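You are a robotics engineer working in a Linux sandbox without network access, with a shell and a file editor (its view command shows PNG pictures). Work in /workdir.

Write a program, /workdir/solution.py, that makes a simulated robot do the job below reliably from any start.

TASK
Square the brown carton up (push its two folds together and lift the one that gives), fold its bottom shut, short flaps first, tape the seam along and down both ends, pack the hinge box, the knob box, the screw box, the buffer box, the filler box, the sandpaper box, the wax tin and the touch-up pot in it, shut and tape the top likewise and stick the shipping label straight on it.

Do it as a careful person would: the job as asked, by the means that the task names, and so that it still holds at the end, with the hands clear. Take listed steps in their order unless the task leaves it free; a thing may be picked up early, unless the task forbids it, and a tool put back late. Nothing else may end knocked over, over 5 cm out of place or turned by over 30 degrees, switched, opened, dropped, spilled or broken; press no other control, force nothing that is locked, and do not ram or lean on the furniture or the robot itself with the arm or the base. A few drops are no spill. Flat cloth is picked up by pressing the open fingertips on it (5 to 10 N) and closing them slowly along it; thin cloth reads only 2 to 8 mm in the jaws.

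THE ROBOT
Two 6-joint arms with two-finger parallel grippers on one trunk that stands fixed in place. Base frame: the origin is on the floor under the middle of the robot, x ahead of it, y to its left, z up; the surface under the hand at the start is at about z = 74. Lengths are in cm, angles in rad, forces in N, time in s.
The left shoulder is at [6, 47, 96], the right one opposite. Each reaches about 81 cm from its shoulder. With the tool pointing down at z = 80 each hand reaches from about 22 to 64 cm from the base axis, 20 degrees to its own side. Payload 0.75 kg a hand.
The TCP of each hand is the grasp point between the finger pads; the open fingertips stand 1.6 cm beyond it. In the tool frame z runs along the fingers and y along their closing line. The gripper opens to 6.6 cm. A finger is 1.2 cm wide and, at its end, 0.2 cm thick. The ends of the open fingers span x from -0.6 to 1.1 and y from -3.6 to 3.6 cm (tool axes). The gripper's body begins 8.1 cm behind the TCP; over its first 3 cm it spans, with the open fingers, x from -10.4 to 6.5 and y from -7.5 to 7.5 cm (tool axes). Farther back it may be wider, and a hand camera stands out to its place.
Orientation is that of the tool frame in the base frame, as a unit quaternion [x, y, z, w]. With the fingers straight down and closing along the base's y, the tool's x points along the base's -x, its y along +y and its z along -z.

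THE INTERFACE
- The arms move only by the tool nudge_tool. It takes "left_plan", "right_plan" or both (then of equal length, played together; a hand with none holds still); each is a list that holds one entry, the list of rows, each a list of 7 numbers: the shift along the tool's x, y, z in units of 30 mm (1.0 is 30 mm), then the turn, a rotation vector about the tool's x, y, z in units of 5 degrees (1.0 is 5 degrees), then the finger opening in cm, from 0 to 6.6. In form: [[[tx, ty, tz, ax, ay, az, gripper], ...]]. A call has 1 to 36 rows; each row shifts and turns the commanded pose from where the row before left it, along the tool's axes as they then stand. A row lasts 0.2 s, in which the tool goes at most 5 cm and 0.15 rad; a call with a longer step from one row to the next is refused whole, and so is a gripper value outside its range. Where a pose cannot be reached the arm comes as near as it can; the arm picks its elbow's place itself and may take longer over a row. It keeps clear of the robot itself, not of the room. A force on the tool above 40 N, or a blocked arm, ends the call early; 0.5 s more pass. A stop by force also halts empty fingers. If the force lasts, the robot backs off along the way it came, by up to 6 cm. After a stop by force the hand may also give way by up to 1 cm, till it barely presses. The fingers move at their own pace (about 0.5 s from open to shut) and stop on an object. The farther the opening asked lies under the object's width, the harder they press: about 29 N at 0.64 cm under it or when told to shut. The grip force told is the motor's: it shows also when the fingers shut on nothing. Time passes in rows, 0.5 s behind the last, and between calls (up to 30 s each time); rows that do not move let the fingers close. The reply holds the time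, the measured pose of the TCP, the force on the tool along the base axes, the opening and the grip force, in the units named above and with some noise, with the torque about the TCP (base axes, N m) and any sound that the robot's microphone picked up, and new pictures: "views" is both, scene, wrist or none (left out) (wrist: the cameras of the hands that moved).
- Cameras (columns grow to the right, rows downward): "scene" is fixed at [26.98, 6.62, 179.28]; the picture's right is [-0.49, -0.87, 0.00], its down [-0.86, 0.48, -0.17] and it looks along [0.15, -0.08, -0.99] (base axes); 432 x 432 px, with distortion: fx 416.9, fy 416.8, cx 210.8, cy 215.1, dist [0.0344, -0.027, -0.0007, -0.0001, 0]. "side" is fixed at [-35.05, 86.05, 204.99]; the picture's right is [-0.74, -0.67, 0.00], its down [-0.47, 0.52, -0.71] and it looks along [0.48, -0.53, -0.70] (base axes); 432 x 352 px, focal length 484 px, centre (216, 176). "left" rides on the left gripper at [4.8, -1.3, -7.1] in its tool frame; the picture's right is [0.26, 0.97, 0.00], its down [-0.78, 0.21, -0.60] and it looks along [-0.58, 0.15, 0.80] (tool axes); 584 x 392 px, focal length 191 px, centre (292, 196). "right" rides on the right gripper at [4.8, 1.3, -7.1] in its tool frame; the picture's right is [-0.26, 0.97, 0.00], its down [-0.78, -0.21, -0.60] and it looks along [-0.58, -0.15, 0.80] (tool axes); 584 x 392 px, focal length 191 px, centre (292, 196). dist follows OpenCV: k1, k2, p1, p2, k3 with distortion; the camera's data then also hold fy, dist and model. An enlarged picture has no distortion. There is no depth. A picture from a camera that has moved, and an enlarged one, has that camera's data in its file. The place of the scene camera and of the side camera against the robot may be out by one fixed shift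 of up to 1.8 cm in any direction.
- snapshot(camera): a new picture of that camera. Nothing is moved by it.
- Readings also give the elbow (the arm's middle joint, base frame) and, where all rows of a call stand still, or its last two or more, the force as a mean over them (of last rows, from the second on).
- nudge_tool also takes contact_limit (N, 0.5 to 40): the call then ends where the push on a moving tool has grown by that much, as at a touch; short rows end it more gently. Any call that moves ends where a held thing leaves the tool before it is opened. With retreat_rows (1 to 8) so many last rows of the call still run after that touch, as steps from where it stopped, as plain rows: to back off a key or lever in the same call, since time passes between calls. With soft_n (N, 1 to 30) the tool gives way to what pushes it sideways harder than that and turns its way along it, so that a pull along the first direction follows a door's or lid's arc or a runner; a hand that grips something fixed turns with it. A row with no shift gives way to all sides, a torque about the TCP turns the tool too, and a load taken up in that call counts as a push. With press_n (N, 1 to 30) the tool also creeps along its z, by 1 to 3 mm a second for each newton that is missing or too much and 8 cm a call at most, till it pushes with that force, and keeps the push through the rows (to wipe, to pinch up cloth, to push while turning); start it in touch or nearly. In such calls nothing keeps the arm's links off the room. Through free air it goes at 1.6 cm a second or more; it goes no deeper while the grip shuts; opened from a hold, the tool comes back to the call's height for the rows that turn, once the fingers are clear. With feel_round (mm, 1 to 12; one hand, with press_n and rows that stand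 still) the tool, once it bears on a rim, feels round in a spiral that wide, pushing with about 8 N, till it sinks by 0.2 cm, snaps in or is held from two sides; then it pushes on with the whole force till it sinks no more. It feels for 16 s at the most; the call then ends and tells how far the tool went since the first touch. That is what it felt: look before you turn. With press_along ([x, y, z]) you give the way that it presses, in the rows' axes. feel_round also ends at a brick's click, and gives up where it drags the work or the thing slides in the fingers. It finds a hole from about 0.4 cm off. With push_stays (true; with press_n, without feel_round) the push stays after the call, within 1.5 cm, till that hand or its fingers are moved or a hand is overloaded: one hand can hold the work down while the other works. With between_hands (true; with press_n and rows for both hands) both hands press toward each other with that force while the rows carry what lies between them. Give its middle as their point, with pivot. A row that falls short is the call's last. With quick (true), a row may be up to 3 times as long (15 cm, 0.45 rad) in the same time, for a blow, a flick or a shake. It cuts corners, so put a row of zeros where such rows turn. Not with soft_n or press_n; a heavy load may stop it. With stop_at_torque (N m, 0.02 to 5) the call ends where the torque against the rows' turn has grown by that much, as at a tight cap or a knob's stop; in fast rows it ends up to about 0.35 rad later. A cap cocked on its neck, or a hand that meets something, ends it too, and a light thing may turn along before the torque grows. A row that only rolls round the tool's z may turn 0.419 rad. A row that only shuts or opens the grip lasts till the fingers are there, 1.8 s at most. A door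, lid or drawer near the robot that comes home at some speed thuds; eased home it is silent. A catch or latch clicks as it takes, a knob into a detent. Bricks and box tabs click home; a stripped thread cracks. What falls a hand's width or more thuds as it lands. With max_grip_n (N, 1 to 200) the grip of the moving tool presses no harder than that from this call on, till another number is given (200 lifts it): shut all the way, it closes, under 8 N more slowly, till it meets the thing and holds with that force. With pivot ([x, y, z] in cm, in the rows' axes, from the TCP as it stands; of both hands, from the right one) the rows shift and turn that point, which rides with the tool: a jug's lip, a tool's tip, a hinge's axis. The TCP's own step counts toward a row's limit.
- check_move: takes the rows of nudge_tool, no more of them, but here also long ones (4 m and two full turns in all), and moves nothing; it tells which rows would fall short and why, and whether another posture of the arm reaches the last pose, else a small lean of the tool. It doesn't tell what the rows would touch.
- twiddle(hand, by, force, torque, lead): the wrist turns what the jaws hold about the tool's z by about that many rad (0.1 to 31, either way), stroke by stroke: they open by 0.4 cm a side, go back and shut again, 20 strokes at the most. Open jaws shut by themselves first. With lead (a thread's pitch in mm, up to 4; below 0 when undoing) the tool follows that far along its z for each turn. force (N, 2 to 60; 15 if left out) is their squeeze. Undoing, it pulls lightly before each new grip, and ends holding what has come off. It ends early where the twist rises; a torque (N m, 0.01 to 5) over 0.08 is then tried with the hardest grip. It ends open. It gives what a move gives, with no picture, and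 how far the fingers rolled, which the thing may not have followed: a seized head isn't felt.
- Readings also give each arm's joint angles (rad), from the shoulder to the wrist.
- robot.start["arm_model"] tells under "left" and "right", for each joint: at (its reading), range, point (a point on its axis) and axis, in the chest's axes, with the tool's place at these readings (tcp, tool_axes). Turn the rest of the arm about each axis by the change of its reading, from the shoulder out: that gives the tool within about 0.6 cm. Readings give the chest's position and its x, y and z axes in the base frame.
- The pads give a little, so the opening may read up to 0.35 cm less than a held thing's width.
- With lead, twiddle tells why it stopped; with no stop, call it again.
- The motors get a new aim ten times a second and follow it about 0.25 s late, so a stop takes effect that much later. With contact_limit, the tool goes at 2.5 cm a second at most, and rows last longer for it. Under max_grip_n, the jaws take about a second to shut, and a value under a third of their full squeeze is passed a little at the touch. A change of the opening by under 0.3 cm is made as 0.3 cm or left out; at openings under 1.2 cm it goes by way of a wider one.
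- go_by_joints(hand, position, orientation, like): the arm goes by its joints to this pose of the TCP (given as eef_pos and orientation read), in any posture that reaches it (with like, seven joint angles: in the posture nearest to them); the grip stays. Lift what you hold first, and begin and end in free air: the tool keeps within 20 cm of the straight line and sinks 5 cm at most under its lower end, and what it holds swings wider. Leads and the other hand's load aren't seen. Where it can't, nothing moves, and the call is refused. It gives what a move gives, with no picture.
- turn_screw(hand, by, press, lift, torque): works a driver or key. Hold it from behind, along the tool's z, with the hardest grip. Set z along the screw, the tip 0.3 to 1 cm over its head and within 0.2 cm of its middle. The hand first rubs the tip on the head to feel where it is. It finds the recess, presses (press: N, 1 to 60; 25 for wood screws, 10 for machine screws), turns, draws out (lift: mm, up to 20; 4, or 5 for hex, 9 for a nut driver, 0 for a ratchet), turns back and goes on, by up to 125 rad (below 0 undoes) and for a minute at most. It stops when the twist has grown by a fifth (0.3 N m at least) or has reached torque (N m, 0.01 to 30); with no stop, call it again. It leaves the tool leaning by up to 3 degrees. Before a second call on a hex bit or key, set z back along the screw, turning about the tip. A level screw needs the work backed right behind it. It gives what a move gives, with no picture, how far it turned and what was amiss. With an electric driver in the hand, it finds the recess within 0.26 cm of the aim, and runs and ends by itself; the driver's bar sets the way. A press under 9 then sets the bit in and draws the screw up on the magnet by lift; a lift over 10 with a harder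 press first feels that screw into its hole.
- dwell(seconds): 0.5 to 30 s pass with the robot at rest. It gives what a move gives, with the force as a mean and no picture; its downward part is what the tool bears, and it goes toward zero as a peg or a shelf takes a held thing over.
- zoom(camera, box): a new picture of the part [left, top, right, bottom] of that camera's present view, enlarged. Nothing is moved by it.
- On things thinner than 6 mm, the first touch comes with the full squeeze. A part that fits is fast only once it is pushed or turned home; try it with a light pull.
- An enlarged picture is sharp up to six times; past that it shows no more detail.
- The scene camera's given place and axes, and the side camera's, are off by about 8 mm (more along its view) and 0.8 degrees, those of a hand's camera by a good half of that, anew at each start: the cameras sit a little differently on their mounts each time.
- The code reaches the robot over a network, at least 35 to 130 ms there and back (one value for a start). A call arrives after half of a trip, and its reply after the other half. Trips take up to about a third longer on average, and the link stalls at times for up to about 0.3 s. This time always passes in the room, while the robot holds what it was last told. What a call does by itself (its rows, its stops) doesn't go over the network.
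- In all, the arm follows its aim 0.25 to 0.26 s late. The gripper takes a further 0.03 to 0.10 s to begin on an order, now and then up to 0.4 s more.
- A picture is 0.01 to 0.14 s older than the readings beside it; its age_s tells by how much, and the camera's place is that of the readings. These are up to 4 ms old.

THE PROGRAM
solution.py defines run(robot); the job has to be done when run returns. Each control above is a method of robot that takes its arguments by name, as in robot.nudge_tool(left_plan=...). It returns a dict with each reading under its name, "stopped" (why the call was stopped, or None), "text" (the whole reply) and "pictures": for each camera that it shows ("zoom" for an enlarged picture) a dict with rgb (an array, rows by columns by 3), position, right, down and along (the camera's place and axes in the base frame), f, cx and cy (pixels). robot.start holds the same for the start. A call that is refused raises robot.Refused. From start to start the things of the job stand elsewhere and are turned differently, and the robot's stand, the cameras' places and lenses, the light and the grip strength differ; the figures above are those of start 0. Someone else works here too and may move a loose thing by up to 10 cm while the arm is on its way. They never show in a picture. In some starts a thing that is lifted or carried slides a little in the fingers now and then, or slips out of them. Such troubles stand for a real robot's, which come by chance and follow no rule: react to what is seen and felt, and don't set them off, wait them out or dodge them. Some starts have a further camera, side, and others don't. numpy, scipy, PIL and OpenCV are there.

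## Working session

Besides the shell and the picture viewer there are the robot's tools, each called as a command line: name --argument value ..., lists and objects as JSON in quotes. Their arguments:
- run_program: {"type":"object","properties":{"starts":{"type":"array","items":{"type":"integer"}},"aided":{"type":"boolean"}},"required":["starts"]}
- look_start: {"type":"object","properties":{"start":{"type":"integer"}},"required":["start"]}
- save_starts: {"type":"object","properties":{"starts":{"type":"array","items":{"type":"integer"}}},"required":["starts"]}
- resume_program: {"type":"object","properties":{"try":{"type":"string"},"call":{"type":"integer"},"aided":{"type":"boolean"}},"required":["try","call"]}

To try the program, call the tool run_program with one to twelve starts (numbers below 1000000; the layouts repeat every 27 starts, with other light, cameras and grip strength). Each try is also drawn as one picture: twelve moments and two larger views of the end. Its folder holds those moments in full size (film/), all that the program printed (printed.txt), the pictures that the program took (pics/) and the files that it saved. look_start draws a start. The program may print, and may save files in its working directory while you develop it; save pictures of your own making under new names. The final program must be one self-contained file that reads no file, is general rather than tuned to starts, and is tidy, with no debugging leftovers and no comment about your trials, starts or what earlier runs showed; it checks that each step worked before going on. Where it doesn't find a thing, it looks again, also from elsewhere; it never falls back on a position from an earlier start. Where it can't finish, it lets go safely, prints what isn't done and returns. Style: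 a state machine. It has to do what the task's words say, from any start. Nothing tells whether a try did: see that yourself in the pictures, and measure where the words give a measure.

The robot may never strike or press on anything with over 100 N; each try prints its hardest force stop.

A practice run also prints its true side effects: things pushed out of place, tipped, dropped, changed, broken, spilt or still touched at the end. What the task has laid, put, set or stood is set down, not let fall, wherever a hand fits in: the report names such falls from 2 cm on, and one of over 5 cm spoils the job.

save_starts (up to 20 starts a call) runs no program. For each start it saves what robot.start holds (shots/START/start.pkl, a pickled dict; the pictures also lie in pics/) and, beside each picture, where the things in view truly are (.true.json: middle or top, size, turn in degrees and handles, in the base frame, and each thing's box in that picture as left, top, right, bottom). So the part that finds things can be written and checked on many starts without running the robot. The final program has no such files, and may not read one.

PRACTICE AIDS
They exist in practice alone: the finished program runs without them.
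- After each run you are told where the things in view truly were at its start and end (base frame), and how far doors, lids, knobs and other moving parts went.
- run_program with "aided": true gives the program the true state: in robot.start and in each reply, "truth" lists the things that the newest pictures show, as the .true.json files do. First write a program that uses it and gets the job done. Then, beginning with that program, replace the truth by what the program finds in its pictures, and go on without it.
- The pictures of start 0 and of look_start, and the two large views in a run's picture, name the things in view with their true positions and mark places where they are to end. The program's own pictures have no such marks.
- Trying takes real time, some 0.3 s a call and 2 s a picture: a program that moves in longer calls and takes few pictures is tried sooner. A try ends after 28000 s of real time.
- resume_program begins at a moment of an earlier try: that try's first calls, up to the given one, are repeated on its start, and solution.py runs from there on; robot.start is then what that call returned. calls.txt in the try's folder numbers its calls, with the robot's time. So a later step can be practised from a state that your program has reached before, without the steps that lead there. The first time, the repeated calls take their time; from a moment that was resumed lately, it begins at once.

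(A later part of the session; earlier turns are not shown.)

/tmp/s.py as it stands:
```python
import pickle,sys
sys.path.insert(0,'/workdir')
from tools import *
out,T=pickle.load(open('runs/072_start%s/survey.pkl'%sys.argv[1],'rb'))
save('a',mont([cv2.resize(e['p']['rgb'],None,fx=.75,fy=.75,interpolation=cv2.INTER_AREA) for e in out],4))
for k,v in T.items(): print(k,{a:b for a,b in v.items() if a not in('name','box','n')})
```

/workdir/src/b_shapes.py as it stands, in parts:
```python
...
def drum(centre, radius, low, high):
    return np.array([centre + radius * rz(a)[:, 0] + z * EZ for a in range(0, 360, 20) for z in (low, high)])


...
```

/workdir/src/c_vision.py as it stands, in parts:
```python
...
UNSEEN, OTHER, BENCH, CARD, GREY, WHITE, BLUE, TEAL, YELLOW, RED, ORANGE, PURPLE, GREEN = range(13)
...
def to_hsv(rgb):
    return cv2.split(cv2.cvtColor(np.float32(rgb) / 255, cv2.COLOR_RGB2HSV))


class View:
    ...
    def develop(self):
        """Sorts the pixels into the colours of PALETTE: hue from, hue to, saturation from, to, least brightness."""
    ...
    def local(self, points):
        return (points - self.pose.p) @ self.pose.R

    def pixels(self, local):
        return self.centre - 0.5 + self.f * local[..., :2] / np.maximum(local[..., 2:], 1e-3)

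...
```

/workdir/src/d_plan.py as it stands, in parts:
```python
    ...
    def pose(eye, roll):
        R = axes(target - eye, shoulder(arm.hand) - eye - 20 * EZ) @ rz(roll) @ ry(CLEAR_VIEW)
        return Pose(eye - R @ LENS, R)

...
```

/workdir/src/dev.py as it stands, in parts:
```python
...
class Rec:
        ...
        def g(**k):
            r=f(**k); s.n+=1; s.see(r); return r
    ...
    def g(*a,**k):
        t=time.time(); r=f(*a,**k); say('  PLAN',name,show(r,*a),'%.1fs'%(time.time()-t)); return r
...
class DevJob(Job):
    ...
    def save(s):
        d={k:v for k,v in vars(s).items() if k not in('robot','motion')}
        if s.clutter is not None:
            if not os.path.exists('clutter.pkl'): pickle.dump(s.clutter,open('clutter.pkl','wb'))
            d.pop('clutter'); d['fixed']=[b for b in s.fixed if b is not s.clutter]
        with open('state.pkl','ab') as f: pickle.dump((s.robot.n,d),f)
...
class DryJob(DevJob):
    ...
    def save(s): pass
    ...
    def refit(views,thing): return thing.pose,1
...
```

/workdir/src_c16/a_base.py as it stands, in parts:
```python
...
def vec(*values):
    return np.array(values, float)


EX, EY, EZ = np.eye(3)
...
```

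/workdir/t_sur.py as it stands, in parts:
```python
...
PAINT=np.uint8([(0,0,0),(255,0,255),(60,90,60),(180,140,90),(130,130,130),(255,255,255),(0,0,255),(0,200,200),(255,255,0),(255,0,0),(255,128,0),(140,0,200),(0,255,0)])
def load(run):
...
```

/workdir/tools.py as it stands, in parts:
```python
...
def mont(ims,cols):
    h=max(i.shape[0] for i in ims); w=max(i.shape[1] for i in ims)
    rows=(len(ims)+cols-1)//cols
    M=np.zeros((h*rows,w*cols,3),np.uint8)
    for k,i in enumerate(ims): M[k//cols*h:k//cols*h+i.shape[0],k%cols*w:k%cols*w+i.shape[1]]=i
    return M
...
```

```bash
cd /workdir && cat t_sur.py | head -40; cat tools.py | head -50; sed -n 175,300p src/c_vision.py
```

```text
import sys,glob,pickle,time,json,os,types
for f in ('a_base','b_shapes','c_vision','d_plan','e_job'): exec(open('/workdir/src/%s.py'%f).read())
m=types.ModuleType('devmod'); sys.modules['devmod']=m; vars(m).update({k:v for k,v in globals().items() if isinstance(v,type)})
from tools import save,mont,pic,truth
np.set_printoptions(precision=2,suppress=True,linewidth=200)
PAINT=np.uint8([(0,0,0),(255,0,255),(60,90,60),(180,140,90),(130,130,130),(255,255,255),(0,0,255),(0,200,200),(255,255,0),(255,0,0),(255,128,0),(140,0,200),(0,255,0)])
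def load(run):
    arms=pickle.load(open(run+'/state.pkl','rb'))[1]['arms']; V=[]
    P={h:sorted(glob.glob(run+'/pics/*_%s.png'%h))[:9] for h in SIDE}
    cam=lambda p:Pose(p['position'],axes(p['along'],p['right']))
    seat={h:arms[h].reported.inv()@cam(pic(P[h][0])) for h in SIDE}
    for k,poses in enumerate(SURVEY):
        for h,pose in zip(SIDE,poses):
            a=arms[h]; g=postures(h,pose)[0][0]; a.commands(np.linspace(a.aim,g,10)[1:]); p=pic(P[h][k+1])
            a.reported=cam(p)@seat[h].inv(); a.joints=inverse(h,a.reported,g); V.append(View(a,p))
    return V
def calibrated(run):
    f='/tmp/sur_%s.pkl'%os.path.basename(run)
    if os.path.exists(f):
        V=pickle.load(open(f,'rb'))
    else:
        V=load(run); Calibration(V); pickle.dump(V,open(f,'wb'))
    for h in SIDE:
        own=[v for v in V if v.arm.hand==h]; balance(own[0].arm,own)
    for v in V: v.develop()
    return V
def allruns():
    R={}
    for r in sorted(glob.glob('/workdir/runs/*')):
        if int(os.path.basename(r)[:3])>=73 and os.path.exists(r+'/state.pkl') and open(r+'/log.txt').readline().startswith('STATE survey'): R[int(r.split('start')[1])]=r
    return R
def things(V):
    out={}
    for t in (Blank(),Gun(),Label(),*make_items().values()):
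        t.pose,t.match=find_thing(V,t,[o for o in out.values() if o.name!='flat carton' and o.match>FOUND]); out[t.name]=t
    return out
if __name__=='__main__':
    for k,run in sorted(allruns().items()):
        if sys.argv[1:] and str(k) not in sys.argv[1:]: continue
        V=calibrated(run); W=things(V); T=truth(k%27); o=''
import pickle, json, numpy as np, cv2
from PIL import Image
def st(i): return pickle.load(open(f'shots/{i}/start.pkl','rb'))
def truth(i):
    import glob
    out={}
    for f in sorted(glob.glob(f'shots/{i}/pics/*.true.json')):
        for t in json.load(open(f))['things']: out.setdefault(t['name'],t)
    return out
def save(name,img,s=1):
    if s!=1: img=cv2.resize(img,None,fx=s,fy=s,interpolation=cv2.INTER_CUBIC)
    Image.fromarray(img).save('v/'+name+'.png')
def mont(ims,cols):
    h=max(i.shape[0] for i in ims); w=max(i.shape[1] for i in ims)
    rows=(len(ims)+cols-1)//cols
    M=np.zeros((h*rows,w*cols,3),np.uint8)
    for k,i in enumerate(ims): M[k//cols*h:k//cols*h+i.shape[0],k%cols*w:k%cols*w+i.shape[1]]=i
    return M
import glob, sys, os
def lastrun():
    return sorted(glob.glob('runs/*'))[-1]
def pic(path):
    d=json.load(open(path[:-4]+'.json')); d={k:(np.array(v) if isinstance(v,list) else v) for k,v in d.items()}
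    d['rgb']=np.array(Image.open(path).convert('RGB')); return d
def pics(run,pat='*'): return sorted(glob.glob(f'{run}/pics/{pat}.png'))
def show(paths,cols=3,s=1,name='a'):
    ims=[]
    for p in paths:
        im=np.array(Image.open(p).convert('RGB'))
        if s!=1: im=cv2.resize(im,None,fx=s,fy=s,interpolation=cv2.INTER_AREA if s<1 else cv2.INTER_CUBIC)
        cv2.putText(im,os.path.basename(p)[:-4],(3,14),0,0.5,(255,255,0),1); ims.append(im)
    save(name,mont(ims,cols))
        self.worth = look[view.colours[self.low[1]:high[1], self.low[0]:high[0]]] * (local[:, 2].max() > 3)
        self.own = (self.worth == 1).sum()
        self.zoom = 1
        if self.own and max(self.worth.shape) < 110:
            self.zoom = 2
            self.worth = cv2.resize(self.worth, None, fx=2, fy=2)
        self.weight = min(1, self.range / 25) / self.zoom ** 2

    def draw(self, shapes):
        """The outline of convex shapes, each given by its corners."""
        mask = np.zeros(self.worth.shape, np.uint8)
        for shape in shapes:
            local = self.view.local(shape)
            front = local[:, 2] > 1
            if not front.all():
                a, b = local[front][:, None], local[~front][None]
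                local = np.vstack([local[front], (a + (b - a) * (1 - a[..., 2:]) / (b - a)[..., 2:]).reshape(-1, 3)])
            if len(local):
                pixels = (self.view.pixels(local) - self.low + 0.5) * self.zoom - 0.5
                cv2.fillConvexPoly(mask, cv2.convexHull(np.int32(pixels * 16)), 1, shift=4)
        return mask

    def score(self, shapes):
        mask = self.draw(shapes)
        return self.weight * cv2.mean(self.worth, mask)[0] * cv2.countNonZero(mask)

    def tally(self, shapes):
        """Inside the outline: own, alien, telling and all pixels; in a ring round it: own and telling pixels."""
        mask = self.draw(shapes)
        reach = int(self.margin / 2 * self.zoom * self.view.f / self.range)
        inside, ring = self.worth[mask > 0], self.worth[cv2.dilate(mask, np.ones((2 * reach + 1,) * 2)) > mask]
        return self.weight * vec((inside > 0.5).sum(), (inside < -0.3).sum(), (inside != 0).sum(), len(inside),
                                 (ring > 0.5).sum(), (ring != 0).sum())


def climb(score, x, steps, halvings=4):
    """Pattern search for the highest score."""
    x, best, steps = np.array(x, float), score(x), np.diag(np.array(steps, float))
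    for _ in range(halvings + 1):
        for _ in range(12):
            before = x
            for step in steps[steps.any(axis=1)]:
                for trial in (x + step, x - step):
                    value = score(trial)
                    if value > best:
                        x, best = trial, value
                        break
            if x is before:
                break
            value = score(2 * x - before)
            if value > best:
                x, best = 2 * x - before, value
        steps = steps / 2
    return best, x


def fit(views, look, model, starts, steps, margin=3.0, most=6, prior=lambda x: 0):
    """Fits model(x), a list of convex shapes, to the views; returns x and how well it matches, 1 at best."""
    points = np.vstack([shape for x in starts for shape in model(x)])
    windows = sorted((Window(view, look, points, margin) for view in views), key=lambda w: -w.own * w.weight * w.zoom ** 2)
    windows = [window for window in windows[:most] if window.own > 15]
    if not windows:
        return np.array(starts[0], float), 0

    def score(x):
        shapes = model(x)
        return sum(window.score(shapes) for window in windows) - prior(x)

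    rough = max((climb(score, x, steps, 1) for x in starts), key=lambda found: found[0])[1]
    x = climb(score, rough, np.array(steps) / 2, 3)[1]
    own, alien, known, area, spill, ring = sum(window.tally(model(x)) for window in windows)
    known = max(known, area / 3, 1)
    return x, min(1, 2.5 * own / known) - 2 * alien / known - 1.5 * spill / max(ring, 1)


def spots(views, look, z, size, near=None):
    """The likeliest places on the plane z for a thing of about this size, best first."""
    grid = np.stack(np.meshgrid(np.arange(14, 86, 0.5), np.arange(-70, 60, 0.5), [z], indexing="ij"), axis=-1)[:, :, 0]
    total, seen = 0, 0.5
    for view in views:
        colours = view.colour_at(grid)
        total, seen = total + (look[colours] == 1), seen + (colours != UNSEEN)
    plan = np.float32(total / seen)
    likely = cv2.GaussianBlur(plan, (0, 0), size * 0.4 + 2) - cv2.GaussianBlur(plan, (0, 0), size * 1.2 + 3)
    if near is not None:
        likely[np.linalg.norm(grid[..., :2] - near[:2], axis=-1) > 16] = 0
    peaks = (likely == cv2.dilate(likely, np.ones((9, 9)))) & (likely > max(0.02, 0.15 * likely.max()))
    return grid[peaks][np.argsort(-likely[peaks])]


def find_thing(views, thing, others=(), near=None):
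    """Where the thing stands on the bench, not within other things, and how well it matches there."""
    def model(x):
        pose = on_table(*x)
        return [pose @ shape for shape in thing.shapes]

    places = [spot for spot in spots(views, thing.look, TABLE + thing.mark[2], thing.patch, near)
              if all(block.distance(spot) > 1.2 for other in others for block in other.blocks())]
    found = [(0, None, 0)]
    for rank, spot in enumerate(places[:7]):
        x, match = fit(views, thing.look, model, [(*(spot - rz(yaw) @ thing.mark)[:2], yaw) for yaw in thing.yaws], thing.steps)
        if np.linalg.norm(on_table(*x) @ thing.mark - spot) < 2 + thing.patch / 2:
            found.append((match - 0.04 * rank, on_table(*x), match))
            if match > 0.85:
                break
    return max(found, key=lambda one: one[0])[1:]


def refit(views, thing):
    """The thing's pose near where it was last seen, and how well it matches there."""
    def placed(x):
        return Pose((*x[:2], thing.pose.p[2]), rz(x[2]))

    x, match = fit(views, thing.look, lambda x: [placed(x) @ shape for shape in thing.shapes],
                   [(*thing.pose.p[:2], thing.yaw)], np.array(thing.steps) * 0.7)
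    return placed(x), match


def fit_carton(views, guesses, loose=(12, 12, 12, 12)):
    """The carton that fits best, starting from the guesses; `loose` tells how unsure its flaps' angles are."""
    fits = []
    for stance in dict.fromkeys(guess.stance for guess in guesses):
        starts = [guess.values for guess in guesses if guess.stance == stance]
        steps = vec(2, 2, 6, 6 * (stance != UPRIGHT), *np.multiply(loose, stance != LYING))
        x, match = fit(views, CARTON_LOOK, lambda x: Carton(stance, *x).shapes(), starts, steps, margin=9,
                       prior=lambda x: 15 * (((x - starts[0])[3:] / (steps[3:] + 1)) ** 2).sum())
```

```bash
cd /workdir && cat > t_wax.py <<'E'
from t_sur import *
def entries(run):
    f=open(run+'/views.pkl','rb')
    while 1:
        try: e=pickle.load(f)
        except EOFError: return
        for v in e[2]: v.rgb=cv2.imdecode(v.rgb,1)
        yield e
if __name__=='__main__':
  ims=[]
  for s in (110,112,119,114,133,108):
    for tag,n,V,more,T in entries('runs/092_start%d'%s):
        if tag=='follow' and more[0].name=='wax tin' and len(V)==1:
            v=V[0]; v.develop(); t=more[0]; c=v.pixels(v.local(t.pose.p+EZ*2)).astype(int); c=np.clip(c,80,[504,312])
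            sl=np.s_[c[1]-80:c[1]+80,c[0]-80:c[0]+80]
            h,sa,va=to_hsv(np.float32(v.rgb*v.arm.gain))
            print(s,n,v.arm.gain,'%.2f'%refit(V,t)[1])
            ims+=[v.rgb[sl],PAINT[v.colours][sl],cv2.cvtColor(np.uint8(np.clip(sa[sl]*400,0,255)),cv2.COLOR_GRAY2RGB)]; break
  save('a',mont(ims,6),1.3)
E
python t_wax.py; grep -n -B1 -A16 "^class Item\|^def make_items\|^def look_of\|^def looks" src/b_shapes.py | cut -c1-200 | head -70
```

```text
110 330 [0.85 0.86 0.87] -0.23
112 279 [0.94 0.92 0.9 ] -0.25
119 291 [1.17 1.19 1.25] -0.33
114 12 [1.04 1.12 1.2 ] 0.79
133 252 [0.87 0.92 0.95] 0.88
108 301 [0.97 1.   1.04] 0.58
```

View /workdir/v/a.png

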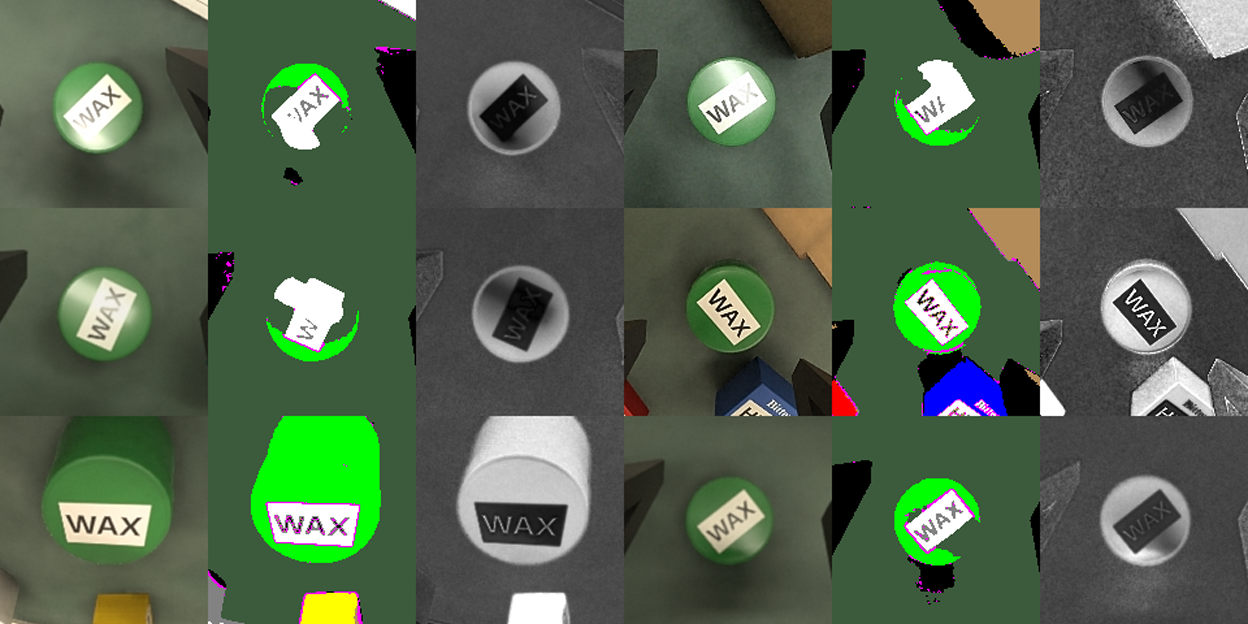

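```bash
cd /workdir && cat > t_wax2.py <<'E'
from t_wax import *
from collections import defaultdict
B=[];W=[];M=defaultdict(list)
for run in sorted(glob.glob('runs/092_*')+glob.glob('runs/091_*')+glob.glob('runs/089_*')):
    k=0;b=[];w=[]
    for tag,n,V,more,T in entries(run):
        if tag=='follow' and len(V)==1:
            v=V[0]; t=more[0]
            if t.name=='wax tin':
                k+=1
                if k>4: continue
            v.develop(); M[t.name].append(refit(V,t)[1])
            rgb=cv2.GaussianBlur(np.float32(v.rgb*v.arm.gain),(0,0),.5); g=rgb[...,1]-np.maximum(rgb[...,0],rgb[...,2])
            if t.name=='wax tin':
                p=v.pixels(v.local(t.pose@drum(vec(0,0,0),1.8,t.height,t.height))).astype(int); m=cv2.fillConvexPoly(np.zeros(g.shape,np.uint8),cv2.convexHull(np.int32(p)),1)>0
                x=g[m&(v.colours==BENCH)]
                if len(x)>100: w.append(np.percentile(x,[10,50]).round())
            else:
                b.append(np.percentile(g[v.colours==BENCH],99))
    print(run[5:],'bench99 max %.0f'%max(b or [0]),*w)
for k,m in M.items(): print(k,len(m),np.sort(m)[:8])
E
python t_wax2.py 2>&1 | cut -c1-170; sed -n 1,60p src/b_shapes.py | cut -c1-200
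```

```text
089_start27 bench99 max 17
089_start28 bench99 max 17
089_start30 bench99 max 17
089_start32 bench99 max 16
089_start33 bench99 max 17
089_start35 bench99 max 19
089_start38 bench99 max 17
089_start39 bench99 max 16
089_start43 bench99 max 16
089_start44 bench99 max 19
089_start49 bench99 max 18 [22. 35.]
089_start51 bench99 max 17
091_start60 bench99 max 16
091_start62 bench99 max 18
091_start65 bench99 max 20
091_start66 bench99 max 17
091_start69 bench99 max 17
091_start70 bench99 max 17
091_start71 bench99 max 17
091_start75 bench99 max 17
091_start78 bench99 max 16
091_start80 bench99 max 17
091_start83 bench99 max 17
091_start86 bench99 max 17
092_start108 bench99 max 16 [18. 25.]
092_start110 bench99 max 18 [26. 35.] [23. 34.] [27. 38.] [24. 33.]
092_start112 bench99 max 17 [27. 36.] [30. 42.] [28. 38.] [30. 42.]
092_start114 bench99 max 34
092_start117 bench99 max 17
092_start119 bench99 max 19 [31. 38.] [32. 39.] [33. 40.] [33. 41.]
092_start121 bench99 max 17
092_start123 bench99 max 17
092_start126 bench99 max 18
092_start128 bench99 max 17
092_start131 bench99 max 16
092_start133 bench99 max 17
hinge box 82 [0.88 0.91 0.93 0.93 0.93 0.93 0.95 0.95]
flat carton 42 [0.61 0.71 0.73 0.81 0.83 0.84 0.85 0.86]
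tape gun 135 [0.89 0.91 0.91 0.92 0.92 0.92 0.92 0.93]
filler box 27 [0.96 0.98 0.98 0.99 0.99 0.99 1.   1.  ]
sandpaper box 17 [0.93 0.98 0.98 0.99 1.   1.   1.   1.  ]
buffer box 23 [-0.1  -0.09  0.02  0.07  0.92  0.96  0.97  0.98]
wax tin 33 [-0.33 -0.31 -0.3  -0.26 -0.25 -0.23 -0.18 -0.13]
knob box 59 [0.74 0.83 0.83 0.85 0.87 0.87 0.87 0.88]
touch-up pot 28 [0.64 0.77 0.79 0.83 0.85 0.85 0.86 0.89]
screw box 88 [0.92 0.95 0.95 0.97 0.97 0.97 0.98 0.98]
shipping label 2 [0.96 1.  ]


# ---------------------------------------------------------------- shapes

LONG, WIDE, HIGH, FLAP = 12.15, 8.65, 5.05, 8.5
LABEL_LONG, LABEL_WIDE, FEEDER_HIGH = 5.7, 3.8, 7.5


class Block:
    """An upright or tilted box, for keeping clear of it."""

    def __init__(self, name, pose, half):
        self.name, self.pose, self.half = name, pose, np.array(half, float)
        self.low, self.high = pose.p - abs(pose.R) @ self.half, pose.p + abs(pose.R) @ self.half

    @classmethod
    def around(cls, name, pose, points):
        low, high = points.min(axis=0), points.max(axis=0)
        return cls(name, pose @ Pose((low + high) / 2), (high - low) / 2)

    def distance(self, points):
        out = self.excess((points - self.pose.p) @ self.pose.R)
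        return np.linalg.norm(np.maximum(out, 0), axis=-1) + np.minimum(out.max(axis=-1), 0)

    def excess(self, local):
        return np.abs(local) - self.half


class Cylinder(Block):
    def excess(self, local):
        return np.stack([np.hypot(local[..., 0], local[..., 1]), np.abs(local[..., 2])], axis=-1) - self.half[[0, 2]]


def lofted(*sections):
    """Points on the skin of a body given by cross-sections (z, x low, x high, y low, y high)."""
    sections = np.array(sections, float)
    points = []
    for a, b in zip(sections, sections[1:]):
        for z, x0, x1, y0, y1 in np.linspace(a, b, int(np.abs(b - a).max() / 1.2) + 2):
            points += [(x, y, z) for x in np.linspace(x0, x1, int((x1 - x0) / 1.3) + 2)
                       for y in np.linspace(y0, y1, int((y1 - y0) / 1.3) + 2)
                       if x in (x0, x1) or y in (y0, y1) or z == sections[0, 0]]
    return np.unique(np.round(points, 2), axis=0)


FINGER = lofted((TIP, -0.4, 0.9, 0, 0.15), (-4, -2.4, 2.6, 0.45, 2.4), (-5.5, -2.9, 2.9, 0.55, 2.6), (-7.5, -2, 2, 0.7, 2.6))
BODY = {"rail": lofted((-7.5, -2, 2, -7.6, 7.6), (-10.3, -2.4, 2.4, -7.6, 7.6)),
        "wrist": lofted((-8.8, -3.9, 3.2, -2.2, 2.2), (-13.6, -3.9, 3, -2.5, 2.5), (-22, -3, 3, -3, 3)),
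        "housing": lofted((-9.7, -10.4, -10, -2.3, 2.3), (-11.4, -11.4, -4, -2.3, 2.3),
                          (-12.3, -11.8, -4, -2.3, 2.3), (-14.2, -8.2, -4, -2.3, 2.3)),
        "camera": lofted((-7, 3, 6.1, -2.4, 2.4), (-9.2, 3, 6.1, -2.4, 2.4))}


def fingers(opening):
    one = FINGER + EY * opening / 2
    return np.vstack([one, one * vec(1, -1, 1)])


@lru_cache
def hull(opening):
```

```bash
cd /workdir && sed -n 60,147p src/b_shapes.py | cut -c1-200 | head -5; grep -n "GREEN" src/*.py | cut -c1-220; grep -E "SEE buffer" runs/092_*/log.txt | grep False | head; for s in 117; do sed -n '/STATE turn_over/,/STATE pack/p' runs/092_start$s/log.txt | cut -c1-230 | grep -v SQUEEZE | head -40; done
```

```text
def hull(opening):
    """Points on the whole hand."""
    return np.vstack([fingers(opening), *BODY.values()])


src/c_vision.py:5:UNSEEN, OTHER, BENCH, CARD, GREY, WHITE, BLUE, TEAL, YELLOW, RED, ORANGE, PURPLE, GREEN = range(13)
src/c_vision.py:10:           PURPLE: (252, 300, 0.3, 1, 0.1), GREEN: (92, 145, 0.4, 1, 0.1)}
src/c_vision.py:155:def look_of(own, partly=(), maybe=(), hiding=range(BLUE, GREEN + 1)):
src/c_vision.py:157:    worth = np.full(GREEN + 1, -1, np.float32)
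src/c_vision.py:367:        Item("wax tin", GREEN, (5, 5, 2.6), True), Item("touch-up pot", WHITE, (4.4, 4.4, 4), True))}
STATE turn_over 222 t 418
223 425 turn_over:2195 l [21.2 1.6 92.5] e[-0.2 0.3 -1.8] F[0 -2 4] g5.0
224 432 turn_over:2195 r [48.4 -18.1 94.4] e[-0. 0.3 0.2] F[2 0 2] g5.0
225 433 turn_over:2196 l [22.1 0.5 89. ] e[0. 0. 0.] F[-2 3 4] g5.0 r [47.3 -17.1 88.8] e[0. 0. 0.] F[3 0 2] g5.0 left hand out of reach, approached as far as the arm can: row 2 (row 2: the arm would meet the robot's body; short b
  NOTE 225 turn_over:2196 left hand out of reach, approached as far as the arm can: row 2 (row 2: the arm would meet the robot's body; short by 1.3 cm and 0.0 rad)
TROUBLE turn_over 225 left hand out of reach, approached as far as the arm can: row 2 (row 2: the arm would meet the robot's body; short by 1.3 cm and 0.0 rad) [2196, 1550]
STATE recover 226 t 433
227 435 unhand:2373 l [22.2 0.5 89. ] e[0. -0. 0.] F[0 -1 1] g6.2 r [47.2 -17.2 88.7] e[-0.1 -0. -0.1] F[1 0 2] g6.2
228 437 draw_back:1586 l [22.2 0.7 94.5] e[0. 0.2 -0.6] F[1 -1 -5] g6.2
229 438 draw_back:1586 r [48.6 -19.6 92.6] e[-0.1 0.2 0. ] F[-2 0 -4] g6.2
230 444 park:1571 l [27.8 33.2 109.8] e[-0.2 0.2 -0.3] F[0 -1 -3] g6.6
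231 448 park:1571 r [28.2 -33. 109.8] e[0.2 -0. -0.2] F[5 3 4] g6.6
STATE assess 231 t 448
232 451 measure_carton:1655 l [27.4 -0.9 110.2] e[-0.3 0.2 -0.4] F[-3 9 -4] g6.6
234 454 measure_carton:1655 l [14.9 2.6 104.9] e[-0.1 0.2 -0.7] F[-2 -7 0] g6.6
236 455 measure_carton:1655 r [34.5 -17.7 111.4] e[-0.1 -0.1 0.2] F[-4 -5 -4] g6.6
238 458 measure_carton:1655 r [33.4 -30.3 106.9] e[0. -0.1 -0.2] F[5 0 2] g6.6
  CARTON assess upright 4 m0.89 [34.8 -8.8 53.8] err [9.4 13.9 -8.4] yaw -1 tilt 90 wall [87.7]/90 flaps [-0.0, -0.0, None, None] / [-3. 2. 1. -3.] 0.3s
STATE pack 239 t 458
```

```bash
cd /workdir && cat src/a_base.py | sed -n 150,393p
```

```text
    upper = rz(s * q[0]) @ ry(q[1])
    fore = upper @ ry(q[2] - 90)
    elbow = shoulder(hand) + upper @ UPPER_ARM
    wrist = elbow + fore[:, 0] * FOREARM
    last = fore @ rx(s * q[3]) @ ry(q[4]) @ rx(s * q[5])
    return elbow, wrist, Pose(wrist + last[:, 0] * HAND, last @ FLANGE)


def forward(hand, q):
    return chain(hand, q)[2]


def postures(hand, pose):
    """Both wrist postures for a tool pose, and how many cm of stretch the arm has to spare."""
    s = SIDE[hand]
    w = pose.p - pose.R[:, 2] * HAND - shoulder(hand)
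    d, upper = np.linalg.norm(w), np.linalg.norm(UPPER_ARM)
    bend = np.arctan2(UPPER_ARM[0], UPPER_ARM[2])
    lift = np.arccos(np.clip((upper ** 2 + d * d - FOREARM ** 2) / (2 * upper * d), -1, 1))
    fold = np.arccos(np.clip((d * d - upper ** 2 - FOREARM ** 2) / (2 * upper * FOREARM), -1, 1))
    arm = np.degrees([s * np.arctan2(w[1], w[0]), np.arctan2(np.hypot(w[0], w[1]), w[2]) - lift - bend, fold + bend])
    M = (rz(s * arm[0]) @ ry(arm[1] + arm[2] - 90)).T @ pose.R @ FLANGE.T
    found = [np.r_[arm, np.degrees([s * np.arctan2(f * M[1, 0], -f * M[2, 0]), f * np.arccos(np.clip(M[0, 0], -1, 1)),
                                    s * np.arctan2(f * M[0, 1], f * M[0, 2])])] for f in (1, -1)]
    return found, upper + FOREARM - d


def inverse(hand, pose, near):
    """The joint angles for a tool pose that continue from `near`."""
    found = [near + wrap(q - near) for q in postures(hand, pose)[0]]
    return min(found, key=lambda q: np.abs(q - near).sum())


def slack(q):
    """Degrees left to the nearest joint limit, the stretched elbow counting as one."""
    return min((q - JOINT_LOW).min(), (JOINT_HIGH - q).min(), q[2] - 28)


def sag_and_friction(hand, q):
    """By how many degrees gravity pulls the joints off their command and friction holds them back."""
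    elbow, wrist, tool = chain(hand, q)
    outward = rz(SIDE[hand] * q[0])[:, 0]
    load = (0.5 * elbow + 0.6 * wrist + 0.3 * tool.p - 1.4 * shoulder(hand)) @ outward / 50
    return vec(0, 1.16 * load - 0.4, 0, 0, 0.1, 0), vec(0.15, 0.33 + 0.79 * abs(load), 0.55, 0.3, 0.3, 0.3)


# ---------------------------------------------------------------- motion

class Arm:
    """One arm: its calibration, where it is and what it has been told."""

    def __init__(self, hand, reading):
        self.hand = hand
        self.offsets = np.zeros(6)
        self.play = np.zeros(6)
        self.mount = Pose()
        self.load = None
        self.gain = np.ones(3)
        self.way = np.zeros(6)
        self.bias = np.zeros(6)
        self.traits = np.tile(vec(0, 1), (6, 1))
        self.doubt = np.tile(np.diag([0.2, 0.3]) ** 2, (6, 1, 1))
        self.read(reading)
        self.grip = min(OPEN, self.opening)
        self.command = self.reported
        self.aim = self.joints.copy()

    def read(self, reading):
        name = self.hand + "_"
        self.joints = np.degrees(np.array(reading[name + "joint angles"])[[0, 1, 3, 4, 5, 6]])
        self.reported = Pose(reading[name + "eef_pos"], Rotation.from_quat(reading[name + "orientation"]).as_matrix())
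        self.opening = reading[name + "opening"]
        self.force = np.array(reading[name + "force"])

    @property
    def q(self):
        return self.joints + self.offsets

    @property
    def pose(self):
        """Where the tool truly is."""
        return forward(self.hand, self.q)

    @property
    def goal(self):
        """Where the tool was last sent."""
        return forward(self.hand, self.aim + self.offsets)

    @property
    def tip(self):
        return self.pose.ahead(TIP).p

    def lag(self, q):
        """How far the joints rest from their command, given the way they last moved."""
        sag, friction = sag_and_friction(self.hand, q)
        return sag + self.traits[:, 0] - self.way * friction * self.traits[:, 1]

    def learn(self):
        """After a move through free air: refines each joint's sag and friction."""
        friction = sag_and_friction(self.hand, self.joints)[1]
        for j, miss in enumerate(self.joints - self.aim + self.bias):
            if abs(self.way[j]) == 1 and abs(miss) < 1.3:
                row = vec(1, -self.way[j] * friction[j])
                gain = self.doubt[j] @ row / (row @ self.doubt[j] @ row + 0.25 ** 2)
                self.traits[j] += gain * miss
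                self.doubt[j] += np.diag([0.04, 0.02]) ** 2 - np.outer(gain, row @ self.doubt[j])

    def resting_command(self):
        """The command under which the arm would rest where it is."""
        return forward(self.hand, self.joints - self.lag(self.joints))

    def commands(self, path):
        """Tool commands that lead the joints along a path of true joint angles, in spite of friction."""
        poses = []
        for q in path:
            q = q - self.offsets
            self.way = np.clip(self.way + (q - self.aim) / 0.15, -1, 1)
            self.bias *= np.exp(-np.abs(q - self.aim).max() / 25)
            self.aim = q
            poses.append(forward(self.hand, q - self.lag(q) - self.bias))
        return poses


class Motion:
    """Moves one or both hands along paths of true tool poses."""

    def __init__(self, robot):
        self.robot = robot
        self.reply = robot.start
        self.heard = Counter()
        self.arms = {hand: Arm(hand, robot.start) for hand in SIDE}

    def take(self, reply):
        self.reply = reply
        self.heard.update(re.findall(r"\w+", " ".join(re.findall(r"heard:(.*)", reply["text"]))))
        for arm in self.arms.values():
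            arm.read(reply)
        return reply

    def play(self, commands, **options):
        """Sends tool commands row by row; returns why the robot stopped, or None."""
        rows = {hand: [] for hand in commands}
        ends = {hand: [self.arms[hand].command] for hand in commands}
        for step in zip(*commands.values()):
            gaps = [ends[hand][-1].gap(pose) for hand, pose in zip(commands, step)]
            parts = int(max(max(cm / 4.8, angle / 8.3) for cm, angle in gaps)) + 1
            for hand, pose in zip(commands, step):
                first = ends[hand][-1]
                for k in range(1, parts + 1):
                    ends[hand].append(first.toward(pose, k / parts))
                    change = ends[hand][-2].inv() @ ends[hand][-1]
                    rows[hand].append([*(change.p / 3), *(np.degrees(rotvec(change.R)) / 5), self.arms[hand].grip])
        count = len(next(iter(rows.values())))
        size = -(-count // -(-count // 36))
        for first in range(0, count, size):
            plans = {hand + "_plan": [np.array(rows[hand][first:first + size]).tolist()] for hand in rows}
            reply = self.take(self.robot.nudge_tool(**plans, **options))
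            short = re.search(r".*out of reach.*", reply["text"])
            stopped = reply["stopped"] or short and short.group()
            if stopped:
                self.resume(stopped, {hand: poses[first:first + size + 1] for hand, poses in ends.items()})
                return stopped
        for hand in commands:
            self.arms[hand].command = ends[hand][-1]
        return None

    def resume(self, why, ends):
        """Finds where the commands stand after a stop."""
        row = re.search(r"row (\d+)", why)
        for hand, poses in ends.items():
            arm = self.arms[hand]
            k = min(int(row.group(1)), len(poses) - 1) if row else 0
            arm.command = arm.reported
            if "out of reach" in why:
                arm.command = arm.resting_command() if hand + " hand out of reach" in self.reply["text"] else poses[k]
            elif row and "row's line" in why:
                way = poses[k].p - poses[k - 1].p
                arm.command = poses[k]
                if np.linalg.norm(way) > 0.02:
                    arm.command = poses[k] + unit(way) * (unit(way) @ (arm.reported.p - poses[k].p))
            arm.aim = arm.joints.copy()

    def trace(self, paths, free=True, **options):
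        """Follows paths of true joint angles, one row for each entry; `free` if nothing pushes back."""
        joints = np.stack([np.vstack([self.arms[hand].aim + self.arms[hand].offsets, path])
                           for hand, path in paths.items()])
        parts = np.ceil(np.abs(np.diff(joints, axis=1)).max(axis=(0, 2)) / 11 + 1e-6).astype(int)
        stopped = self.play({hand: self.arms[hand].commands(
            [q for a, b, n in zip(path, path[1:], parts) for q in np.linspace(a, b, n + 1)[1:]])
            for hand, path in zip(paths, joints)}, **options)
        if free and not stopped:
            for hand in paths:
                self.arms[hand].learn()
        return stopped

    def move(self, speed=3.0, spin=7.0, **options):
        """Goes straight through the tool poses given as left= and right=, at `speed` cm a row."""
        legs = {hand: options.pop(hand) for hand in SIDE if hand in options}
        legs = {hand: [self.arms[hand].goal] + ([way] if isinstance(way, Pose) else list(way))
                for hand, way in legs.items()}
        paths = {hand: [self.arms[hand].aim + self.arms[hand].offsets] for hand in legs}
        for k in range(max(map(len, legs.values())) - 1):
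            pairs = {hand: (way[min(k, len(way) - 1)], way[min(k + 1, len(way) - 1)]) for hand, way in legs.items()}
            gaps = [a.gap(b) for a, b in pairs.values()]
            count = max(1, int(np.ceil(max(max(cm / speed, angle / spin) for cm, angle in gaps) - 1e-3)))
            for hand, (a, b) in pairs.items():
                for i in range(1, count + 1):
                    paths[hand].append(inverse(hand, a.toward(b, i / count), paths[hand][-1]))
        return self.trace({hand: path[1:] for hand, path in paths.items()}, **options)

    def swing(self, **options):
        """Goes by the joints to the true joint angles given as left= and right=."""
        goals = {hand: options.pop(hand) for hand in SIDE if hand in options}
        starts = {hand: self.arms[hand].aim + self.arms[hand].offsets for hand in goals}
        count = max(int(np.max(np.abs(goals[hand] - starts[hand]) / vec(4, 4, 5, 7, 7, 8))) + 1 for hand in goals)
        return self.trace({hand: np.linspace(starts[hand], goals[hand], count + 1)[1:] for hand in goals}, **options)

    def settle(self, *hands, within=0.25, tries=3):
        """In free air: takes out what is left between each tool and its goal."""
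        for _ in range(tries):
            commands = {}
            for hand in hands:
                arm = self.arms[hand]
                cm, angle = arm.pose.gap(arm.goal)
                error = arm.joints - arm.aim
                if cm > 1.5 or angle > 3:
                    arm.command = arm.resting_command()
                    arm.bias = np.zeros(6)
                elif cm > within or angle > 5 * within:
                    arm.bias = np.clip(arm.bias + 0.8 * error, -2, 2)
                else:
                    continue
                arm.way = np.where(np.abs(error) > 0.3, -0.8 * np.sign(error), arm.way)
                commands[hand] = arm.commands([arm.aim + arm.offsets] * 2)
            if not commands:
                return
            self.play(commands)

    def jaws(self, rows=3, **options):
        """Sets the finger openings given as left= and right=."""
        hands = [hand for hand in SIDE if hand in options]
        for hand in hands:
            self.arms[hand].grip = options.pop(hand)
        return self.play({hand: [self.arms[hand].command] * rows for hand in hands}, **options)
```

```bash
cd /workdir && sed -n '/STATE fold_short/,/STATE turn_over/p' runs/092_start117/log.txt | grep -E " l \[|CARTON|NOTE" | cut -c1-250 | head -30; echo; grep -h -o -E "(left|right) hand out of reach.*" runs/09[0-2]_*/log.txt | cut -c1-230 | sort | uniq | head -12
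```

```text
95 184 fold_short:2062 l [19.6 3.1 107.6] e[-0.2 -0.1 -0. ] F[-3 7 -4] g6.6
97 189 fold_short:2063 l [19.9 2.9 98.7] e[-0.2 0.1 0.1] F[0 -1 4] g6.6 r [48.7 -19.2 98.7] e[-0.1 0.3 0.1] F[1 0 3] g6.6
98 195 fold_short:2064 l [24.3 -2.2 89.7] e[0.2 -0.3 1.1] F[5 -10 5] g6.6 r [44.9 -14.7 89. ] e[-0.4 0.7 0.4] F[0 2 6] g6.6
99 196 fold_short:2068 l [24.4 -2.2 89.5] e[0.3 -0.3 1.2] F[6 -7 5] g4.6 r [44.8 -14.6 88.6] e[-0.5 0.7 0.3] F[-1 3 5] g4.5
100 198 fold_short:2069 l [24. -2.1 89.4] e[0. -0.2 1.1] F[5 -6 6] g0.7 r [45.1 -15. 88.3] e[-0.1 0.3 0. ] F[1 2 8] g0.8
101 201 fold_short:2074 l [23.5 -4.2 89.4] e[0.3 -0.4 1.1] F[3 -5 17] g0.7 r [46.5 -13.3 88.7] e[0. 0.2 0.4] F[-6 -3 3] g0.8
103 208 fold_short:2076 l [23.5 -4.2 89.5] e[0. 0. 0.] F[1 0 2] g5.0 r [46.7 -13.1 88.8] e[0. 0. 0.] F[-6 -3 1] g5.1 left hand out of reach, approached as far as the arm can: row 1 (row 1: the arm can't take that pose from this posture; short by 0.0 
  NOTE 103 fold_short:2076 left hand out of reach, approached as far as the arm can: row 1 (row 1: the arm can't take that pose from this posture; short by 0.0 cm and 0.052 rad)
104 209 fold_short:2076 l [23.6 -4.2 89.5] e[0. 0. -0.] F[1 -1 1] g5.0 r [46.7 -13.1 88.8] e[0. 0. 0.] F[-5 -3 1] g5.1
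105 211 fold_short:2077 l [20.8 -1.8 103.5] e[-0.2 0.8 -1. ] F[0 0 -3] g5.0 r [49.2 -14.6 103.7] e[0. 0.2 -0. ] F[-9 -5 -6] g5.0
106 213 measure_carton:1655 l [27.5 -0.6 111. ] e[-0.5 0.9 -0.7] F[2 -6 0] g6.6
108 216 measure_carton:1655 l [32.4 9.1 105.3] e[-0.4 0.6 -1.4] F[5 -6 2] g6.6
  CARTON fold_short bottom up 4 m0.87 [34.7 -9.2 53.8] err [-0.9 0.1 -0. ] yaw -0 tilt 90 wall [87.5]/87 flaps [112.8, 112.5, -1.4, -1.4] / [59. 110. 0. -6.] 0.3s
114 222 fold_long:2087 l [31.3 9.2 102.2] e[-0.4 0.5 -1.6] F[0 -1 1] g6.6
116 226 fold_long:2088 l [37.7 2.4 97.8] e[-0.4 0.2 -1.2] F[-5 6 0] g6.6 r [25.3 -15.5 99.4] e[0.1 -0.1 0.2] F[0 0 3] g6.6
117 230 fold_long:2089 l [32. -5.4 93.4] e[-0.8 -0.3 0.5] F[2 -2 13] g6.6 r [30. -8.4 93.6] e[-0.1 0.4 0.7] F[1 1 8] g6.6
119 243 fold_long:2091 l [28.7 2.4 102.3] e[-0.5 0.5 -1.4] F[6 -6 0] g6.6 r [33.5 -15.3 103.7] e[-0.2 0.3 -0. ] F[0 0 -5] g6.6
120 245 measure_carton:1655 l [30.2 3.9 113.5] e[-0.7 0.9 -1.2] F[0 0 -3] g6.6
122 248 measure_carton:1655 l [33. 11.9 107.4] e[-0.7 0.4 -1.7] F[6 -4 2] g6.6
  CARTON fold_long bottom up 4 m0.84 [34.9 -9. 53.8] err [-0.6 0.1 -0. ] yaw -0 tilt 90 wall [88.0]/88 flaps [104.7, 104.7, 52.0, 53.4] / [88. 88. 53. 55.] 0.1s
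142 292 measure_gun:2126 l [25.3 -11.8 108.8] e[-1.1 0.7 -1. ] F[1 11 -1] g6.6
144 294 measure_gun:2126 l [28.5 -7.4 109.1] e[-0.8 0.6 -1.5] F[1 -9 0] g6.6
146 299 tape:2136 l [28.5 -4.5 101.1] e[-0.7 0.4 -1.5] F[-2 8 -3] g6.6
147 302 tape:2137 l [29. -5.5 93.5] e[-0.3 -0.5 2.6] F[-7 4 30] g6.6
175 338 make_way:2143 l [34.3 -1.9 95.3] e[-0.7 0.2 -1.1] F[-7 7 -1] g6.6
176 340 make_way:2144 l [34.6 -3.2 93.4] e[-0.4 -1. 2.7] F[6 -6 31] g6.6
207 381 tape:2155 l [31.5 14.4 102.8] e[-0.6 0.5 -1.9] F[7 -4 1] g6.6 r [29.9 -2.8 116.9] e[-0.3 0.4 -0.8] F[4 9 1] g2.2 G33 T[-0.1 0.14 -0.1 ]
208 385 park:1571 l [27.6 33.6 107.6] e[-0.3 0.6 -2.4] F[5 -3 2] g6.6
215 406 measure_carton:1655 l [27. -0.7 108.9] e[-0.5 0.6 -1.7] F[-3 8 -4] g6.6
217 409 measure_carton:1655 l [14.4 3.1 103.8] e[-0.3 0.7 -1.9] F[-1 -8 1] g6.6

left hand out of reach, approached as far as the arm can: row 1 (row 1: the arm can't take that pose from this posture; short by 0.0 cm and 0.052 rad)
left hand out of reach, approached as far as the arm can: row 1 (row 1: the arm would meet the robot's body; short by 1.0 cm and 0.017 rad)
left hand out of reach, approached as far as the arm can: row 10 (row 10: the arm can't take that pose from this posture; short by 1.1 cm and 0.07 rad)
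left hand out of reach, approached as far as the arm can: row 10 (row 10: the arm can't take that pose from this posture; short by 1.1 cm and 0.07 rad) [2044, 1566]
left hand out of reach, approached as far as the arm can: row 2 (row 2: the arm would meet the robot's body; short by 1.3 cm and 0.0 rad)
left hand out of reach, approached as far as the arm can: row 2 (row 2: the arm would meet the robot's body; short by 1.3 cm and 0.0 rad) [2196, 1550]
right hand out of reach, approached as far as the arm can: row 13 (row 13: the arm is stretched; short by 0.7 cm and 0.0 rad)
right hand out of reach, approached as far as the arm can: row 13 (row 13: the arm is stretched; short by 0.7 cm and 0.0 rad) [2138, 1566]
right hand out of reach, approached as far as the arm can: row 18 (row 18: the arm is stretched; short by 0.8 cm and 0.0 rad)
right hand out of reach, approached as far as the arm can: row 18 (row 18: the arm is stretched; short by 0.8 cm and 0.0 rad) [2138, 1566]
right hand out of reach, approached as far as the arm can: row 18 (row 18: the arm would meet the robot's body; short by 1.3 cm and 0.07 rad)
right hand out of reach, approached as far as the arm can: row 18 (row 18: the arm would meet the robot's body; short by 1.3 cm and 0.07 rad) [2389, 2380]
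```

```bash
cd /workdir && sed -n '/STATE open_up/,/STATE recover/p' runs/092_start131/log.txt | cut -c1-210 | head -50; grep CARTON runs/092_start131/log.txt | cut -c1-200 | head -3
```

```text
STATE open_up 17 t 50
  PLAN plan_squaring 3.74 slide [0. 0.] shift 12 x -2.5 stop (27, 40, 0) lead (27, 0) 0.9s
18 56 meet_folds:1900 r [31.2 -28.3 81. ] e[0.1 0.4 -0. ] F[5 1 -2] g0.0
19 59 meet_folds:1901 l [31.3 15.6 81. ] e[0.5 0.3 0. ] F[1 -1 3] g0.0
20 60 settle:386 l [30.8 15.1 80.9] e[-0.1 -0.1 -0.1] F[2 0 3] g0.0 r [31.2 -28.9 81. ] e[0.1 -0.1 -0. ] F[5 2 -3] g0.0
  SEE flat carton True m0.89 moved 0.1 err [0.8 -0. ] 0
23 62 feel_bench:1906 l [30.7 15.4 76.2] e[-0.1 0.1 0.2] F[1 -1 2] g0.0 r [30.9 -28.7 76.2] e[-0.2 0.1 0.2] F[1 -1 2] g0.0
24 63 feel_bench:1909 l [30.9 15.4 74. ] e[0.1 0. 0.1] F[-3 4 4] g0.0 r [31.4 -28.3 74.1] e[0.2 0.4 0.2] F[-3 -1 2] g0.0
25 64 feel_bench:1909 l [31. 15.3 74. ] e[0.1 -0.1 0.4] F[-8 13 16] g0.0 r [31.6 -28.3 74. ] e[0.5 0.4 0.4] F[-4 -6 10] g0.0
26 65 feel_bench:1909 r [31.6 -28.3 74. ] e[0.5 0.4 0.7] F[-12 -11 27] g0.0
27 66 gives:1939 l [31. 15.3 74.4] e[0.2 -0.1 0.2] F[1 -1 -4] g0.0 r [30.9 -28.5 75.1] e[-0.2 0.2 0.2] F[3 1 -5] g0.0
28 67 gives:1939 l [31.1 14.9 74.6] e[0.3 -0.1 0.4] F[-4 3 3] g0.0 r [31.3 -27.9 75.4] e[0.2 0.4 0.5] F[-2 -1 0] g0.0
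29 68 gives:1939 l [31.1 14.6 74.1] e[0.3 -0.1 0.1] F[-3 4 4] g0.0 r [31.4 -27.7 74.9] e[0.2 0.3 0.4] F[-3 -2 3] g0.0
30 69 gives:1939 l [31.2 14.4 74.1] e[0.3 0. 0.1] F[-3 3 3] g0.0 r [31.6 -27.4 74.8] e[0.4 0.3 0.2] F[-4 -2 3] g0.0
31 69 gives:1939 l [31. 14.1 74.2] e[0.2 -0. 0.1] F[-4 6 3] g0.0 r [31.4 -27.1 74.8] e[0.3 0.3 0.2] F[-2 -2 1] g0.0
32 70 gives:1945 l [31.1 13.9 74. ] e[0.3 0.5 -0.1] F[-6 15 6] g0.0 r [31.6 -27. 74.7] e[0.4 -0.3 0.1] F[-4 -11 3] g0.0
  SQUEEZE 13 0.82
33 71 gives:1945 l [31.2 13.9 74. ] e[0.3 0.9 -0.1] F[-8 24 13] g0.0 r [31.7 -27. 74.6] e[0.5 -0.7 -0.1] F[-5 -21 8] g0.0
  SQUEEZE 22 1.64
34 75 gives:1949 l [31.3 13.8 74. ] e[0.4 0.2 0. ] F[2 5 9] g0.0 r [31.3 -24.8 82.8] e[0.2 -0.4 0.2] F[0 -6 -4] g0.0
35 80 bend:1974 l [31.5 3. 74.4] e[0.6 0.9 -0.6] F[-3 14 1] g0.0 r [31.5 -21.5 91.3] e[0.4 0.1 0.9] F[3 -2 8] g0.0
  BEARS True 0.93 [3.2 -2.4 7.8]
36 82 bend:1983 l [31.3 6.3 83.9] e[0.3 0.3 0. ] F[4 -5 -4] g0.0
37 85 park:1571 l [28. 32.7 109.8] e[-0. -0.3 -0.2] F[0 -1 -5] g6.6
38 88 bend:1985 r [31.5 -9.6 86.3] e[0.5 0.2 0.6] F[-4 -5 4] g0.0
40 100 bend:1988 r [31.2 -26.7 96.6] e[0. 0. -0.1] F[0 0 -5] g0.0
STATE assess 40 t 100
41 103 measure_carton:1655 l [25.7 -3. 105.4] e[-0.1 0.3 -0.3] F[-4 10 -4] g6.6
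43 105 measure_carton:1655 l [12.7 1.6 100.9] e[-0.1 0.3 -0.6] F[-1 -8 1] g6.6
45 107 measure_carton:1655 r [32.5 -22.9 104.8] e[0.2 -0.2 0.3] F[-5 -3 -3] g0.1
47 109 measure_carton:1655 r [31.7 -31.2 98.3] e[1.2 0.3 1.9] F[19 4 19] g6.2
  CARTON assess lying 4 m0.14 [31. -21.6 0.4] err [1.2 6.8 -5.2] yaw 21 tilt 12 wall [112.9]/95 flaps [-8.1, 0.0, None, 0.1] / [0. 0. 0. 0.] 0.2s
49 111 measure_carton:1658 l [18. -3.2 101.9] e[-0.2 0.2 -0.7] F[-1 9 -3] g6.6
51 115 measure_carton:1658 l [18.4 11.4 96.2] e[0.1 0.2 -0. ] F[-1 -6 -1] g6.6
53 117 measure_carton:1658 r [31.8 -27.2 101.6] e[0.2 -0.2 -0. ] F[1 0 -4] g6.6
55 118 measure_carton:1658 r [32.2 -29.3 98.1] e[0. 0. 0.] F[-1 0 -2] g6.0 stopped in row 5 (right hand): the force on the tool passed its limit at 42 N (the readings are from after the stop); the commanded pos
  NOTE 55 measure_carton:1658 stopped in row 5 (right hand): the force on the tool passed its limit at 42 N (the readings are from after the stop); the commanded pose is now the measured one
TROUBLE assess 55 stopped in row 5 (right hand): the force on the tool passed its limit at 42 N (the readings are from after the stop); the commanded pose is now the measured one [2008, 1658]
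STATE recover 56 t 118
  CARTON assess lying 4 m0.14 [31. -21.6 0.4] err [1.2 6.8 -5.2] yaw 21 tilt 12 wall [112.9]/95 flaps [-8.1, 0.0, None, 0.1] / [0. 0. 0. 0.] 0.2s
  CARTON assess lying 4 m0.50 [33. -21.6 -2.6] err [0.7 -0.3 -2.4] yaw -2 tilt 11 wall [102.3]/103 flaps [-0.5, -0.4, None, 0.1] / [0. 0. 0. 0.] 0.3s
  CARTON assess lying 8 m0.45 [32.9 -22.1 -1.6] err [0.7 -0.1 -2.4] yaw -1 tilt 11 wall [101.8]/101 flaps [-0.5, -0.4, None, 0.1] / [0. 0. 0. 0.] 4.2s
```

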